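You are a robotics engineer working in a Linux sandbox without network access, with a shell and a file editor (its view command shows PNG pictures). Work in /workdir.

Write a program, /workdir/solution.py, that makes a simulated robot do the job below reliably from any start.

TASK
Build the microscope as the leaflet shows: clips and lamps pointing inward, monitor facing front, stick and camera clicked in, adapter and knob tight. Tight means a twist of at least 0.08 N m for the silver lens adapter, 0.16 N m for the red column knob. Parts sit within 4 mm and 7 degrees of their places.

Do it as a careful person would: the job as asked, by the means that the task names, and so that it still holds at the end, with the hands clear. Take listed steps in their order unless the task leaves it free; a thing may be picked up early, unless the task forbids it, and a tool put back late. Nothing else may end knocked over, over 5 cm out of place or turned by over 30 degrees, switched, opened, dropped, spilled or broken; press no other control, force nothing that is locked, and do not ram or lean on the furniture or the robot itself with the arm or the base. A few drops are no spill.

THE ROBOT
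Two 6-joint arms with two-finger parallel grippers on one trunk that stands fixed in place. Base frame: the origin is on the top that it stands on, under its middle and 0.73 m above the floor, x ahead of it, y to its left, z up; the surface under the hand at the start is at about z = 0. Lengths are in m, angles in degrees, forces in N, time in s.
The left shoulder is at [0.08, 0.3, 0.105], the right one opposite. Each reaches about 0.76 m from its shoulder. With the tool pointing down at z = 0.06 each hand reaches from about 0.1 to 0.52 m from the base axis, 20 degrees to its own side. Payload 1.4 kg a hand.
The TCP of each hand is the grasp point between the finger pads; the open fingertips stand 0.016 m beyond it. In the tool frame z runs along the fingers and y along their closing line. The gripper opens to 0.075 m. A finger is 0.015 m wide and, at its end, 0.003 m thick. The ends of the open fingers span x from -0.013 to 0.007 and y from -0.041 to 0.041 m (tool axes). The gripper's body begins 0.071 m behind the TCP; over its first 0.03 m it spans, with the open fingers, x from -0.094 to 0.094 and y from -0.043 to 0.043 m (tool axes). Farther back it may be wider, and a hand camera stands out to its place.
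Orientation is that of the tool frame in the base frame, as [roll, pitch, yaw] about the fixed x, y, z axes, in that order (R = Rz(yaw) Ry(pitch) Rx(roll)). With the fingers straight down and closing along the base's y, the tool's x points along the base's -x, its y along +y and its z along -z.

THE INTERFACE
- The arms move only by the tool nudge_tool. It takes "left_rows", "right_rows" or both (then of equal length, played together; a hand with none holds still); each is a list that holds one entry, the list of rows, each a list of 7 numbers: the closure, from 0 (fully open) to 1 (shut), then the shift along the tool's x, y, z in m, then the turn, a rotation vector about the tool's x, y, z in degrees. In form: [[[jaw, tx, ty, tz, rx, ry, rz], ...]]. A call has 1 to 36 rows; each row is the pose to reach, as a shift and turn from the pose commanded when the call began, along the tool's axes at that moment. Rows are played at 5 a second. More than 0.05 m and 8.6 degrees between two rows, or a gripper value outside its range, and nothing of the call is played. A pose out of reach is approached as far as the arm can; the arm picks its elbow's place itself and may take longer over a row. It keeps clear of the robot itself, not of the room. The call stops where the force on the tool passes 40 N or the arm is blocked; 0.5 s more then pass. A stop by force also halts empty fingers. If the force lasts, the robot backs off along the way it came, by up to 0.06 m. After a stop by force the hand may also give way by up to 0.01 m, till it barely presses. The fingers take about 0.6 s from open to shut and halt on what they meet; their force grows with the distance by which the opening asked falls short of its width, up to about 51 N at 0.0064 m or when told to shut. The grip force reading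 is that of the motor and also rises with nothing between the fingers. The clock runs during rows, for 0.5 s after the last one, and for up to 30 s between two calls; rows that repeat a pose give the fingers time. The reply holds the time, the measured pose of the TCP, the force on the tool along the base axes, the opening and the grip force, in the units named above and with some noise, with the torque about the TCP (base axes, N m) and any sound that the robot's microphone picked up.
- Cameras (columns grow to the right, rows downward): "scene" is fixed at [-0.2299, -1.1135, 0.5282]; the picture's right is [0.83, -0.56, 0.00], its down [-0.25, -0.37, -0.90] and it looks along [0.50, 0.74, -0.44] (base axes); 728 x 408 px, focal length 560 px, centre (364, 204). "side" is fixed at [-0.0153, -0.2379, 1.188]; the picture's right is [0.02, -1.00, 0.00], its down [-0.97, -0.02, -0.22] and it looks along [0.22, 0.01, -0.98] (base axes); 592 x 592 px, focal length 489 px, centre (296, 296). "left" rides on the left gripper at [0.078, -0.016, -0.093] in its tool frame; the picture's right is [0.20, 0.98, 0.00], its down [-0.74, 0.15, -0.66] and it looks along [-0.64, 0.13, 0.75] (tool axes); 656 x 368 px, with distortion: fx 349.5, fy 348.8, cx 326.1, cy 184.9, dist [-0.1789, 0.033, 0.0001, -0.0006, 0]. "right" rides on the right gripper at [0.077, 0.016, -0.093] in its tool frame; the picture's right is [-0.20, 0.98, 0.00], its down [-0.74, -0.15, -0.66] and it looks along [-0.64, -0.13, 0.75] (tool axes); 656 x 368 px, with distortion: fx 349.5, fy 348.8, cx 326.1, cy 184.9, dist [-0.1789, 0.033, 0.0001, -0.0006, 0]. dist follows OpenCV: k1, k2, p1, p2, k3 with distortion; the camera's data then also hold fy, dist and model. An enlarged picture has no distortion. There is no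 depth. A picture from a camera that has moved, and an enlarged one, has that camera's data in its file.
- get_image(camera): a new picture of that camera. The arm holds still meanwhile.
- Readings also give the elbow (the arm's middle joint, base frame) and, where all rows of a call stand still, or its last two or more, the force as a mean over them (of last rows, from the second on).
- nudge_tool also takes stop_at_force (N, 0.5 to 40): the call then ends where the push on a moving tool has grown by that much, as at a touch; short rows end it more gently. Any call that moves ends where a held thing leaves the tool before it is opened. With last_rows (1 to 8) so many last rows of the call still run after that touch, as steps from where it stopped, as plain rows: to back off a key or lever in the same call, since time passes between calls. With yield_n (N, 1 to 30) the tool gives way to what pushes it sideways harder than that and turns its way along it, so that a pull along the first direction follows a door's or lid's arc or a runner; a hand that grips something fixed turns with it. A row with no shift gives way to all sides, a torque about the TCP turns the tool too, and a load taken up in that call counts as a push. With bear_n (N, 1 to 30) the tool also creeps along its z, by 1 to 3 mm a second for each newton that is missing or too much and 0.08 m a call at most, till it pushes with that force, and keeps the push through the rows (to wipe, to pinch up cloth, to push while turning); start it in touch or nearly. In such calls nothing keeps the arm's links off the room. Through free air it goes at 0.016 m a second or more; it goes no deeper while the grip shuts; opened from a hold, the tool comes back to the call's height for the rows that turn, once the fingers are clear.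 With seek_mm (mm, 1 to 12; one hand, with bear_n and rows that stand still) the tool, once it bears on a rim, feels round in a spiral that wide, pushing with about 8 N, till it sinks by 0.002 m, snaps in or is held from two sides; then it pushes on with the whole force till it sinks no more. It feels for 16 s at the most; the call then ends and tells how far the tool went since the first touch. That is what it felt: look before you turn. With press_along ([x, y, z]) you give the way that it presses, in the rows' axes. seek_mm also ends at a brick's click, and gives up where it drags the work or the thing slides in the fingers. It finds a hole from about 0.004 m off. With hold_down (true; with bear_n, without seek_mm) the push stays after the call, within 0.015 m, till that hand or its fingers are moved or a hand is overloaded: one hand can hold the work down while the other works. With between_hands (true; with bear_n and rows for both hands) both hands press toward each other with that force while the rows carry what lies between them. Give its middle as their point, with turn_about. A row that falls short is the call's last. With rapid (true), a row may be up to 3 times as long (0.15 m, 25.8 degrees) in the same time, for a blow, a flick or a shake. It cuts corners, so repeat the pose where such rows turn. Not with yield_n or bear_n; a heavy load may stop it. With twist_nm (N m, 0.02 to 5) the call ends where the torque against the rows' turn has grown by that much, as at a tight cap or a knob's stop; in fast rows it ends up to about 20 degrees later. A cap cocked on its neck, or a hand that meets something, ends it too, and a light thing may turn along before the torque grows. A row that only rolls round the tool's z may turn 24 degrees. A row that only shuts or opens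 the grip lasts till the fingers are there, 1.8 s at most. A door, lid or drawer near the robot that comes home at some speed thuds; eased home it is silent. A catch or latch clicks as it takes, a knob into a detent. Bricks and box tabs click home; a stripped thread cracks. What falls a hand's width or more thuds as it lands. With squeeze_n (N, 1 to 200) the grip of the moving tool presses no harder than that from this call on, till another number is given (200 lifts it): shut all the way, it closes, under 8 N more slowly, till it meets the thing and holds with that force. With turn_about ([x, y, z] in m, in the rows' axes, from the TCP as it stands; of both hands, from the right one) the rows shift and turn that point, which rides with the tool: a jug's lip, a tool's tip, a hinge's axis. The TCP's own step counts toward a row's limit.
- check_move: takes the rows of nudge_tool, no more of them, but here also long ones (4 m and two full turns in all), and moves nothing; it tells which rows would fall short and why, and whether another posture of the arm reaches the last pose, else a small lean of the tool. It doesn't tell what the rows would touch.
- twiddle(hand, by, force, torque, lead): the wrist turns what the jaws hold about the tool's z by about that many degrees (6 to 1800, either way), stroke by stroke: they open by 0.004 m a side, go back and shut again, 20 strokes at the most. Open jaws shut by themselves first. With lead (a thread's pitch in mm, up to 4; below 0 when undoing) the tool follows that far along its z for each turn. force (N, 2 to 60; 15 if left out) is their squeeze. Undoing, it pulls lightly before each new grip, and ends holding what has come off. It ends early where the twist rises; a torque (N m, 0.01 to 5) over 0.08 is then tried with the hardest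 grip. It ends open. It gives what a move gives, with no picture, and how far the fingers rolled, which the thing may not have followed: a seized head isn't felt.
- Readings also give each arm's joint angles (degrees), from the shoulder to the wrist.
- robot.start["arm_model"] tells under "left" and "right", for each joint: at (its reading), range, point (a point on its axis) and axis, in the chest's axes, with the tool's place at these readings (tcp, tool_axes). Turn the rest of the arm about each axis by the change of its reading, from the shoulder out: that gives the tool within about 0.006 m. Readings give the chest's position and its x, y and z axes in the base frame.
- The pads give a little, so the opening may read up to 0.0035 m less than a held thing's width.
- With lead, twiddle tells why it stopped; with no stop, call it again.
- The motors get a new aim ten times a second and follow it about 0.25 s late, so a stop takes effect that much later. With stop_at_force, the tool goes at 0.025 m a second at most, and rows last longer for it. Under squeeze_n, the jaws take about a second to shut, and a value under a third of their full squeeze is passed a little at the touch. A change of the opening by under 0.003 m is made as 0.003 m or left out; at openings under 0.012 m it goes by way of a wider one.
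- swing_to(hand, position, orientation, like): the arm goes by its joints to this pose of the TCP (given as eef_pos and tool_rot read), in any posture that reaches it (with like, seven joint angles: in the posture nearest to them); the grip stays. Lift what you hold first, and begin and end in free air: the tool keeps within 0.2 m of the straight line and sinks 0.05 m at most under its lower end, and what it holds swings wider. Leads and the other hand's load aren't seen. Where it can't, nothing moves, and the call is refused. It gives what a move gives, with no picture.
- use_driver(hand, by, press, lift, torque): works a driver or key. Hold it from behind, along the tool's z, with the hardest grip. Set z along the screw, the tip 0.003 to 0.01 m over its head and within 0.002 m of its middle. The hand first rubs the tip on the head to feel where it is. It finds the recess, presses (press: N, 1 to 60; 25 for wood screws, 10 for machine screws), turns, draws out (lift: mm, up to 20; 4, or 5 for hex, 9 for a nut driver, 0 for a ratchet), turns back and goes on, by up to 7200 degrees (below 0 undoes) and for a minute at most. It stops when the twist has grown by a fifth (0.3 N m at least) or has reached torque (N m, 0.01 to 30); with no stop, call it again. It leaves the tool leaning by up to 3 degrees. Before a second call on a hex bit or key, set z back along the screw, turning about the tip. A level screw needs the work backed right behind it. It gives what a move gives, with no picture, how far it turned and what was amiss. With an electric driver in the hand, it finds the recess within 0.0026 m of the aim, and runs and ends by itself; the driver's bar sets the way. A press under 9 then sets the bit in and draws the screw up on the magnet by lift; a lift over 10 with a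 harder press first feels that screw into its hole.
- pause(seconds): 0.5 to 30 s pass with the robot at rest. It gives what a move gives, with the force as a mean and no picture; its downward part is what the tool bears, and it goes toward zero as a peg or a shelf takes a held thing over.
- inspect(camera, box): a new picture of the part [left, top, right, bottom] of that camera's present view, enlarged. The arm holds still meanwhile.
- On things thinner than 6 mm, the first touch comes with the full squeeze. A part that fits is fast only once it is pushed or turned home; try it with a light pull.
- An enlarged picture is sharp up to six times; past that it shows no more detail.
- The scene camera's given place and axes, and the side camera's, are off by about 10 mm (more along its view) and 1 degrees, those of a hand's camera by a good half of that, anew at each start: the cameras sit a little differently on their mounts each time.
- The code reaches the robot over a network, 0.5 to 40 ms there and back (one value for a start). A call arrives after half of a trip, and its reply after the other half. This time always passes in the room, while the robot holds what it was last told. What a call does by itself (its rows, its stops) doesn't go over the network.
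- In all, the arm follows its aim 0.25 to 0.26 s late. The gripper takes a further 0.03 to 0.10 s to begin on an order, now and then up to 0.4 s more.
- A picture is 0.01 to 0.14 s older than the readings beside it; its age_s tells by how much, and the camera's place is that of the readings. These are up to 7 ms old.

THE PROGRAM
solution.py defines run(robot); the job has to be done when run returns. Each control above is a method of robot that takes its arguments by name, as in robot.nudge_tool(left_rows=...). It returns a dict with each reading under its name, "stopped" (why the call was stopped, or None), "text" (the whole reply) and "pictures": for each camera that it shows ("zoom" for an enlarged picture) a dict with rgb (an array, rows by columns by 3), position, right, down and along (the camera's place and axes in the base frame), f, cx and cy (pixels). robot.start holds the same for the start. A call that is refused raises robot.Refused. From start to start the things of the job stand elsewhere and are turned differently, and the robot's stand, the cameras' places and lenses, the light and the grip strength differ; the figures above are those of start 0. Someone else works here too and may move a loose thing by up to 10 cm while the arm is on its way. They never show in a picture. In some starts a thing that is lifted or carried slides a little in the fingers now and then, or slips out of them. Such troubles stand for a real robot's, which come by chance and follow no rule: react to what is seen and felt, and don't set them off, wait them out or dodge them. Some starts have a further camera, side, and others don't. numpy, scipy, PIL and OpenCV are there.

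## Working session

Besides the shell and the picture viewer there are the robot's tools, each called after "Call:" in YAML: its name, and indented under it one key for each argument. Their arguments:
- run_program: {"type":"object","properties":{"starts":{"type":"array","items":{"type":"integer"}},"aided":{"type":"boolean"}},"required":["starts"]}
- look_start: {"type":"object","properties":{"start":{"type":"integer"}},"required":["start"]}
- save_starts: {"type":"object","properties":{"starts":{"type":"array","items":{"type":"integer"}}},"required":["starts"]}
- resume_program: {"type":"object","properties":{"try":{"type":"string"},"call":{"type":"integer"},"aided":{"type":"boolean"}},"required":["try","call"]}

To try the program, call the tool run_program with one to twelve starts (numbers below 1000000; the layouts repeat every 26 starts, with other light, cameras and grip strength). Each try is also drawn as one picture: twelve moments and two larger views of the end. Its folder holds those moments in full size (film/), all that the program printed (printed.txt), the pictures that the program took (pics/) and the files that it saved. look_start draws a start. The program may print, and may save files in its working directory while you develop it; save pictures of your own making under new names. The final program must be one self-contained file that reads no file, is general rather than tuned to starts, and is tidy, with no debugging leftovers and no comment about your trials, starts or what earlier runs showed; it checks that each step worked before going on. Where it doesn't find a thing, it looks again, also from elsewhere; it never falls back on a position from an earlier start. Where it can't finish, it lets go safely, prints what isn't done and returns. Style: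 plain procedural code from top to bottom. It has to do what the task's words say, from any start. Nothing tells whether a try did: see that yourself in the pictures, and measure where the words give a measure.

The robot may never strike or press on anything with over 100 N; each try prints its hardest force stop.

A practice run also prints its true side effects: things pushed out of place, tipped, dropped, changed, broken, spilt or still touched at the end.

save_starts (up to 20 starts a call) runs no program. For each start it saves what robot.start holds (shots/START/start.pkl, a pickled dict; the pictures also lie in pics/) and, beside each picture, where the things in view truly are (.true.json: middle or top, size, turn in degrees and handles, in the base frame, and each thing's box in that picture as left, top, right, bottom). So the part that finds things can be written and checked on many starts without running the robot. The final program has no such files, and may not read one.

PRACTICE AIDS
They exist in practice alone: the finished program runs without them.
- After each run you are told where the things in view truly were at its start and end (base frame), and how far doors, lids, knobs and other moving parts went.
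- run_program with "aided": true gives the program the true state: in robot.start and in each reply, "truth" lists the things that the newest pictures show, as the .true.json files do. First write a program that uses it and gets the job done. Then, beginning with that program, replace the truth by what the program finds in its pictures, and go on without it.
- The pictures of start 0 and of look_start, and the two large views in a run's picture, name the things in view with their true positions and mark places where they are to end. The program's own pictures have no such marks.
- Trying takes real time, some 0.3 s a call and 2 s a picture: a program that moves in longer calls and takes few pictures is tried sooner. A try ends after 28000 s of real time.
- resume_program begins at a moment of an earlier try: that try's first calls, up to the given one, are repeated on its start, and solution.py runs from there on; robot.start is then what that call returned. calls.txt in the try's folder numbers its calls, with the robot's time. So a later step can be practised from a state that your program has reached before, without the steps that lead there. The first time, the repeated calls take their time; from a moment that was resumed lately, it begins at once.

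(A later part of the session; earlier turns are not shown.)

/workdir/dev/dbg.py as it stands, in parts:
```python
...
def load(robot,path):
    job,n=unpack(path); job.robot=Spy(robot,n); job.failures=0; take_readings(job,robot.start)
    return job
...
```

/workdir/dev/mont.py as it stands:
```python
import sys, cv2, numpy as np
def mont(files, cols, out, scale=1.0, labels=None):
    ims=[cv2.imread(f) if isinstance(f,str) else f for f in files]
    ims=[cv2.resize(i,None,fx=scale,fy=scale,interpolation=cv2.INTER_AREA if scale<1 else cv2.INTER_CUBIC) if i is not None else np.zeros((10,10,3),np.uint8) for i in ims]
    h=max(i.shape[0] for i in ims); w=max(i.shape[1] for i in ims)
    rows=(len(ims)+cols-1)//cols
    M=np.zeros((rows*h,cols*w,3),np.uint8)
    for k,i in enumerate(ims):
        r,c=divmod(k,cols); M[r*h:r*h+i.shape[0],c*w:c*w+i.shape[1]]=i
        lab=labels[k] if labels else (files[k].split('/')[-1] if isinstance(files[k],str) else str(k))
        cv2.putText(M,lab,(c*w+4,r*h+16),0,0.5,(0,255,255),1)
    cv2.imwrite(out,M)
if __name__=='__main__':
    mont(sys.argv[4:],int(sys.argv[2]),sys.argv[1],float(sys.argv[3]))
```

```bash
cd /workdir; cat > dev/thr2.py <<'E'
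import pickle,sys,re,numpy as np
for run in sys.argv[1:]:
    L=pickle.load(open(f'/workdir/runs/{run}/log.pkl','rb')); R={n:r for n,k,kw,r in L}; cur=[]
    for l in open(f'/workdir/runs/{run}/log.txt'):
        m=re.match(r'\s+\[(\d+)\] twist (\S+) (\[.*?\])',l)
        if m: cur.append((int(m[1]),float(m[2]),m[3]))
    print(run)
    for n in range(cur[-9][0],cur[-1][0]+4):
        T={t['name']:t for t in R[n].get('truth') or []}; k=T.get('red column knob',{}); c=[x for x in cur if x[0]==n]
        print('  ',n,c[0][1:] if c else '',k.get('yaw'),k.get('centre'),k.get('tilt'),'bracket',T.get('grey monitor bracket',{}).get('yaw'),T.get('grey monitor bracket',{}).get('tilt'),'plate',T.get('blue stage plate',{}).get('yaw'))
print({a:b for a,b in k.items()})
E
python3 dev/thr2.py 042_start165 042_start151 041_start139 041_start148 | cut -c1-250
```

```text
042_start165
   904 (0.107, '[-0.5 -1.3 -1.1 -0.3  0.1 -4.8]') -20.0 [0.333, -0.32, 0.198] 0 bracket -91.0 1 plate 90.0
   905 (0.091, '[ -0.5  -1.4  -1.2  -0.3   0.1 -12.4]') -28.0 [0.333, -0.32, 0.198] 0 bracket -91.0 1 plate 90.0
   906 (0.149, '[ -0.6  -1.7  -1.3  -0.2  -0.1 -20. ]') -36.0 [0.333, -0.32, 0.198] 0 bracket -91.0 1 plate 90.0
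   907 (0.086, '[ -0.6  -1.7  -1.3  -0.4  -0.2 -28.6]') -45.0 [0.333, -0.32, 0.198] 0 bracket -91.0 1 plate 90.0
   908 (0.137, '[ -0.5  -1.9  -1.2  -0.4  -0.1 -36. ]') -52.0 [0.333, -0.32, 0.198] 0 bracket -91.0 1 plate 90.0
   909 (0.081, '[ -0.3  -2.4  -1.3  -0.5  -0.  -44.4]') -61.0 [0.333, -0.32, 0.198] 0 bracket -91.0 1 plate 90.0
   910 (0.083, '[ -0.2  -2.3  -1.2  -0.4  -0.1 -52.3]') -69.0 [0.333, -0.32, 0.198] 0 bracket -91.0 1 plate 90.0
   911 (0.762, '[ -0.4  -2.3  -1.1  -1.   -0.2 -58.2]') -74.0 [0.333, -0.32, 0.198] 0 bracket -91.0 1 plate 90.0
   912 (0.748, '[ -1.5  -1.4  -0.9  -1.4   0.3 -65.6]') -74.0 [0.333, -0.32, 0.198] 0 bracket -91.0 1 plate 90.0
   913  -74.0 [0.333, -0.32, 0.198] 0 bracket -91.0 1 plate 90.0
   914  -74.0 [0.333, -0.32, 0.198] 0 bracket -91.0 1 plate 90.0
   915  -74.0 [0.333, -0.32, 0.198] 0 bracket -91.0 1 plate 90.0
042_start151
   956 (0.107, '[ 0.2 -1.2  1.1 -0.3 -0.6  5.1]') -111.0 [0.385, -0.07, 0.198] 0 bracket -91.0 1 plate -90.0
   957 (0.094, '[ 0.  -0.6  1.4 -0.3 -0.4 -3.4]') -119.0 [0.385, -0.071, 0.198] 0 bracket -91.0 1 plate -90.0
   958 (0.148, '[  0.4  -1.    1.2  -0.2  -0.4 -11.4]') -128.0 [0.385, -0.07, 0.198] 0 bracket -91.0 1 plate -90.0
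   959 (0.114, '[  0.3  -0.9   0.8  -0.1  -0.6 -19. ]') -135.0 [0.385, -0.07, 0.198] 0 bracket -91.0 1 plate -90.0
   960 (0.13, '[  0.6  -1.3   0.8  -0.2  -0.4 -27. ]') -143.0 [0.385, -0.071, 0.198] 0 bracket -91.0 1 plate -90.0
   961 (0.114, '[  0.3  -1.1   0.7   0.   -0.6 -35.1]') -152.0 [0.385, -0.071, 0.198] 0 bracket -91.0 1 plate -90.0
   962 (0.143, '[  0.4  -1.3   0.6  -0.1  -0.5 -43.4]') -160.0 [0.385, -0.071, 0.197] 0 bracket -92.0 1 plate -90.0
   963 (0.527, '[  0.3  -0.9   0.6  -0.3  -0.4 -49.6]') -166.0 [0.385, -0.07, 0.197] 0 bracket -91.0 1 plate -90.0
   964 (1.082, '[ -0.2  -0.6   0.4  -0.9  -0.4 -54.8]') -166.0 [0.385, -0.07, 0.197] 0 bracket -91.0 1 plate -90.0
   965  -166.0 [0.385, -0.07, 0.197] 0 bracket -91.0 1 plate -90.0
   966  -166.0 [0.385, -0.071, 0.197] 0 bracket -91.0 1 plate -90.0
   967  -166.0 [0.385, -0.071, 0.197] 0 bracket -91.0 1 plate -90.0
041_start139
   893 (0.128, '[-2.2  1.5 -3.   0.2  0.4  3.2]') 40.0 [0.333, -0.321, 0.198] 0 bracket -90.0 1 plate 90.0
   894 (0.092, '[-2.2  1.4 -3.   0.2  0.2 -4.4]') 32.0 [0.333, -0.321, 0.198] 0 bracket -90.0 1 plate 90.0
   895 (0.074, '[ -2.3   1.3  -3.1  -0.    0.6 -12.5]') 25.0 [0.333, -0.321, 0.198] 0 bracket -90.0 1 plate 90.0
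   896 (0.122, '[ -2.4   1.6  -2.9   0.1   0.7 -20.4]') 17.0 [0.333, -0.321, 0.198] 0 bracket -90.0 1 plate 90.0
   897 (0.204, '[ -2.3   1.6  -3.    0.    0.6 -28.1]') 9.0 [0.333, -0.321, 0.198] 0 bracket -90.0 1 plate 90.0
   898 (0.351, '[ -2.2   1.4  -2.9  -0.2   0.5 -36.2]') 1.0 [0.333, -0.321, 0.198] 0 bracket -90.0 1 plate 90.0
   899 (0.406, '[ -2.2   1.3  -2.9  -0.4   0.6 -43.9]') -6.0 [0.333, -0.321, 0.198] 0 bracket -91.0 1 plate 90.0
   900 (0.346, '[ -1.    0.7  -3.2  -0.5   0.2 -51.4]') -10.0 [0.333, -0.321, 0.198] 0 bracket -91.0 1 plate 90.0
   901 (0.869, '[ -0.   -0.8  -3.1  -0.9   0.1 -58.7]') -10.0 [0.333, -0.321, 0.198] 0 bracket -91.0 1 plate 90.0
   902  -10.0 [0.333, -0.321, 0.198] 0 bracket -91.0 1 plate 90.0
   903  -9.0 [0.333, -0.321, 0.198] 0 bracket -90.0 0 plate 90.0
   904  -9.0 [0.333, -0.321, 0.198] 0 bracket -90.0 0 plate 90.0
041_start148
   992 (0.101, '[  2.1   0.5   1.    0.1  -0.6 -57.8]') -50.0 [0.385, -0.07, 0.198] 0 bracket -91.0 1 plate -90.0
   993 (0.041, '[  2.6  -0.1   1.    0.1  -0.3 -64.1]') -56.0 [0.385, -0.07, 0.198] 0 bracket -91.0 1 plate -90.0
   994  -57.0 [0.385, -0.07, 0.198] 0 bracket -91.0 1 plate -90.0
   995  -57.0 [0.385, -0.07, 0.198] 0 bracket -91.0 1 plate -90.0
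   996  -57.0 [0.385, -0.07, 0.198] 0 bracket -91.0 1 plate -90.0
   997  -57.0 [0.385, -0.07, 0.198] 0 bracket -91.0 1 plate -90.0
   998 (0.113, '[ 1.6  0.6  0.9  0.1 -0.2 37.6]') -64.0 [0.385, -0.07, 0.198] 0 bracket -91.0 1 plate -90.0
   999 (0.063, '[ 1.5  0.5  0.6  0.2 -0.2 29.8]') -71.0 [0.385, -0.07, 0.198] 0 bracket -91.0 1 plate -90.0
   1000 (0.09, '[ 1.6  0.6  0.6 -0.  -0.2 21.8]') -79.0 [0.385, -0.07, 0.198] 0 bracket -91.0 1 plate -90.0
   1001 (0.191, '[ 1.9  0.1  0.7  0.2 -0.2 14.4]') -87.0 [0.385, -0.07, 0.198] 0 bracket -91.0 1 plate -90.0
   1002 (0.3, '[ 1.5  0.6  0.6  0.  -0.1  6.4]') -94.0 [0.385, -0.07, 0.198] 0 bracket -91.0 1 plate -90.0
   1003 (0.401, '[ 1.4  0.7  0.8  0.1 -0.3 -1.2]') -101.0 [0.385, -0.07, 0.198] 0 bracket -91.0 1 plate -90.0
   1004 (0.412, '[ 2.1  0.2  0.4 -0.3 -0.5 -8.3]') -107.0 [0.385, -0.07, 0.198] 0 bracket -91.0 1 plate -90.0
   1005  -107.0 [0.385, -0.07, 0.198] 0 bracket -91.0 1 plate -90.0
   1006  -107.0 [0.385, -0.07, 0.198] 0 bracket -91.0 1 plate -90.0
   1007  -107.0 [0.385, -0.07, 0.198] 0 bracket -91.0 1 plate -90.0
{'name': 'red column knob', 'centre': [0.385, -0.07, 0.198], 'size': [0.032, 0.031, 0.018], 'yaw': -107.0, 'tilt': 0, 'foot_top_z': [0.189, 0.207]}
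```

```bash
cd /workdir; grep -n '"knob"\|"bracket"\|"adapter"\|def collar' -A2 src/30_kit.py | cut -c1-190 | head -50; cat > dev/thr3.py <<'E'
import pickle,sys,re,numpy as np
for run in sys.argv[2:]:
    try: L=pickle.load(open(f'/workdir/runs/{run}/log.pkl','rb'))
    except Exception: continue
    name=sys.argv[1]; R={n:r for n,k,kw,r in L}; cur=[]; segs=[]
    for l in open(f'/workdir/runs/{run}/log.txt'):
        m=re.match(r'\s+\[(\d+)\] twist (\S+) \[(.*?)\]',l)
        if m: cur.append((int(m[1]),float(m[2]),float(m[3].split()[-1])))
        if re.match(r'\s+\[(\d+)\] screw',l): segs.append(cur); cur=[]
    segs=[s for s in segs if len(s)>10]
    if len(segs)<2: continue
    cur=segs[-1 if 'knob' in name else 0]; ys=[];zs=[]; ls=[]
    for n in range(cur[0][0]-1,cur[-1][0]+1):
        T={t['name']:t for t in R[n].get('truth') or []}
        if name in T and 'zoom lens' in T: ys.append(T[name]['yaw']-(0 if 'knob' in name else T['zoom lens']['yaw'])); zs.append(T[name]['foot_top_z'][0])
    if not ys: continue
    u=np.unwrap(ys,period=360); t=u[0]-u; zs=np.array(zs)*1000
    cross=[round(float(t[np.argmax(zs<z)])) for z in sorted(set(zs))[::-1][:-1]]
    print(run,'start',round(ys[0]),'end',round(ys[-1]),'total',round(t[-1]),'hand',cur[-1][2],'z',zs[0],zs[-1],cross)
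E
python3 dev/thr3.py 'red column knob' $(ls runs | grep -E "^0(39|4[12])") | cut -c1-170;python3 dev/thr3.py 'silver lens adapter' $(ls runs | grep -E "^0(4[2])") | cut -c1-170
```

```text
13:def collar(half, height, colour):
14-    return cut(block(-half, half, -half, half, 0, height, colour), block(-11.4, 11.4, -11.4, 11.4, 0, height, edges="t"))
15-
--
44:    "adapter": shape(drum(17.8, 0, 15.25, "grey"), drum(11.5, 15.25, 22.5, "pale", "s"),
45-                     drum(11.5, 22.5, 24, edges="t", top=10)),
46-    "camera": shape(drum(21, 0, 36, "dark"), drum(21, 36, 39, edges="s"), drum(21, 39, 41, edges="t", top=19)),
47:    "bracket": shape(
48-        collar(18, 16, "grey"), block(18, 39.3, -10.4, 10.4, 0, 12.25, "grey", ""),
49-        cut(block(39.3, 147, -11.9, 11.9, 0, 21.7, "grey"), block(42.4, 144, -7.45, 7.45, 5, 21.7, edges="t")),
--
51:    "knob": shape(drum(13, 0, 4.4, edges="b"), drum(15.7, 4.4, 14.3, "red"), drum(15.7, 14.3, 18, "red", "t", top=13.9),
52-                  step=1 * MM),
53-    "stand": shape(block(-21.8, 21.8, -56, 56, 0, 18, "wood")),
--
78:LOOSE = ["holder", "stand", "plate", "knob", "focus arm", "bracket", "camera", "lens", "long sleeve", "short sleeve",
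79:         "adapter", "first clip", "second clip"]
80-
81-
--
104:    "adapter": part(0, (0, 35.6, [(0, 0, 13)], [0])),
105-    "camera": part(0, (0, 42, [(0, 0, 18), (0, 0, 30)], [0])),
106:    "bracket": part(360, (0, 36, [(4, 0, 8)], [90, 270]), (0.05, 36, [(-8, 0, 8)], [90, 270]),
107-                    (0.25, 23.8, [(50, 0, 12)], [90, 270]), (0.4, 23.8, [(75, 0, 12), (100, 0, 12)], [90, 270])),
108:    "knob": part(0, (0, 31.4, [(0, 0, 12.5)], [0])),
109-    "monitor": part(360, (0, 14, [(0, 0, 66)], [0, 180]),
110-                    (0.1, 14, [(0, y, z) for y in (42, -42) for z in (30, 50, 72)], [0, 180]),
--
147:    step("adapter", "lens", at(0, 0, 86), 6, push=17, thread=(1050, 0.12)),
148:    step("camera", "adapter", at(0, 0, 15.25), 7.5, free=2.8, push=22, clicks=True),
149-    step("short sleeve", "base", at(COLUMN_X, 0, 126.6), 61.5),
150:    step("bracket", "base", at(COLUMN_X, 0, 172.8, -90), 15.2, sag=2.5),
151:    step("knob", "base", at(COLUMN_X, 0, 189), 12, push=4, thread=(2100, 0.27)),
152:    step("monitor", "bracket", at(93.2, 0, 5, 90), 17, leans=(0, 3, -3, 5, -5)),
153-]
154-# The steps after which the clips are checked, with the degrees by which they are to be set back and may be off.
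039_start30 start 10 end 9 total 2161 hand -8.2 z 196.0 189.0 [180, 474, 758, 1044, 1338, 1622, 1907]
039_start32 start -18 end -18 total 2160 hand -1.4 z 196.0 189.0 [178, 476, 759, 1041, 1341, 1623, 1914]
039_start34 start -132 end -167 total 2195 hand -3.7 z 196.0 189.0 [187, 500, 763, 1075, 1340, 1654, 1914]
039_start38 start 21 end 17 total 2164 hand 26.2 z 196.0 189.0 [209, 469, 769, 1051, 1348, 1649, 1901]
039_start39 start 10 end 9 total 2161 hand -54.4 z 196.0 189.0 [210, 470, 752, 1052, 1355, 1616, 1906]
039_start40 start -40 end -74 total 2194 hand -52.2 z 196.0 189.0 [195, 463, 773, 1044, 1364, 1634, 1913]
039_start43 start -123 end -166 total 2203 hand -11.8 z 196.0 188.0 [191, 501, 768, 1081, 1346, 1619, 1913, 2203]
039_start57 start -119 end -166 total 2207 hand -5.5 z 196.0 188.0 [174, 476, 760, 1060, 1365, 1626, 1912, 2199]
039_start73 start 53 end 17 total 2196 hand -46.5 z 196.0 189.0 [195, 462, 770, 1040, 1361, 1630, 1908]
041_start104 start -22 end -74 total 2212 hand 1.9 z 196.0 188.0 [212, 473, 756, 1059, 1363, 1624, 1911, 2196]
041_start122 start 56 end 17 total 2199 hand -30.6 z 196.0 188.0 [175, 479, 764, 1049, 1344, 1628, 1907, 2198]
041_start130 start -56 end -73 total 2177 hand -56.8 z 196.0 189.0 [175, 471, 751, 1069, 1346, 1634, 1912]
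041_start135 start -120 end -166 total 2206 hand -18.8 z 196.0 188.0 [174, 473, 755, 1054, 1355, 1618, 1910, 2199]
041_start139 start -11 end -10 total 2159 hand -58.7 z 196.0 189.0 [214, 464, 777, 1055, 1336, 1630, 1907]
041_start145 start -11 end -10 total 2159 hand -61.1 z 196.0 189.0 [200, 487, 774, 1062, 1349, 1638, 1909]
041_start148 start -107 end -107 total 2160 hand -8.3 z 196.0 189.0 [207, 490, 783, 1068, 1354, 1648, 1908]
042_start104 start -144 end -167 total 2183 hand 8.5 z 196.0 189.0 [207, 469, 748, 1048, 1350, 1648, 1905]
042_start114 start 29 end 17 total 2172 hand 19.6 z 196.0 189.0 [197, 498, 759, 1037, 1339, 1638, 1906]
042_start151 start -115 end -166 total 2211 hand -54.8 z 196.0 188.0 [200, 472, 782, 1053, 1322, 1641, 1912, 2197]
042_start157 start 37 end 18 total 2179 hand -69.7 z 196.0 189.0 [180, 476, 755, 1071, 1344, 1633, 1912]
042_start159 start -53 end -74 total 2181 hand -66.2 z 196.0 189.0 [171, 470, 754, 1056, 1358, 1622, 1907]
042_start161 start -77 end -76 total 2159 hand -71.2 z 196.0 189.0 [173, 471, 750, 1048, 1347, 1647, 1908]
042_start165 start -69 end -74 total 2165 hand -65.6 z 196.0 189.0 [210, 461, 783, 1063, 1339, 1627, 1907]
042_start167 start 62 end 17 total 2205 hand -8.7 z 196.0 188.0 [185, 488, 776, 1062, 1360, 1650, 1911, 2197]
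042_start176 start -64 end -74 total 2170 hand 6.4 z 196.0 189.0 [204, 489, 776, 1062, 1347, 1632, 1909]
042_start104 start -43 end -42 total 1079 hand 8.8 z 154.0 150.0 [0, 38, 574, 721, 793]
042_start114 start 72 end 73 total 1079 hand 32.7 z 153.0 150.0 [0, 506, 736, 825]
042_start151 start -4 end -4 total 1080 hand -13.6 z 154.0 151.0 [0, 38, 520, 749, 859]
042_start157 start 60 end 63 total 1077 hand 25.5 z 153.0 150.0 [0, 601, 749, 941]
042_start159 start 34 end 33 total 1081 hand -74.3 z 154.0 150.0 [0, 38, 547, 770, 901]
042_start161 start -113 end -111 total 1078 hand 27.1 z 154.0 151.0 [38, 449, 771, 779]
042_start165 start -9 end -8 total 1079 hand 28.2 z 154.0 150.0 [37, 472, 743, 775]
042_start167 start -155 end 210 total 1075 hand -60.0 z 154.0 151.0 [0, 73, 332, 724, 807]
042_start176 start 139 end 140 total 1079 hand -59.8 z 153.0 150.0 [0, 451, 737, 753]
```

```bash
cd /workdir; ls runs/042_start165/fits | grep knob | tr '\n' ' '; f=$(ls runs/042_start165/fits/*knob* | tail -1); g=$(ls runs/042_start165/fits/*knob* | head -2 | tail -1); python3 dev/mont.py /tmp/a.jpg 2 0.9 $g $f $(ls runs/041_start139/fits/*knob* | tail -1) $(ls runs/042_start151/fits/*knob* | tail -1)
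```

```text
0714_knob.jpg 0716_knob.jpg 0720_knob.jpg 0722_knob.jpg 0724_knob.jpg 0728_knob.jpg 0919_knob.jpg 
```

```bash
cd /workdir; cmp solution.py dev/micro.py && echo same; wc -l solution.py; free -m; ps aux --sort=-rss | head -8 | cut -c1-200
```

```text
same
2290 solution.py
               total        used        free      shared  buff/cache   available
Mem:            3984         390        3356          13         503        3594
Swap:              0           0           0
USER       PID %CPU %MEM    VSZ   RSS TTY      STAT START   TIME COMMAND
root         1  0.4  0.3  69088 15800 ?        S<Ll Dec25   5:20 /process_api --firecracker-init --addr 0.0.0.0:2024 --max-ws-buffer-size 32768 --block-local-connections --log-vsock-port 5002 --contro
agent    16325  0.0  0.1   7112  4224 ?        R    03:06   0:00 ps aux --sort=-rss
agent      444  0.0  0.0   6028  3520 ?        Ss   Dec25   0:01 bash /dev/fd/3
agent    16250  0.0  0.0   7696  3360 ?        S    03:06   0:00 sleep 60
agent    16326  0.0  0.0   7696  3268 ?        S    03:06   0:00 head -8
agent    16318  0.0  0.0   6028  3256 ?        S    03:06   0:00 bash /dev/fd/3
```

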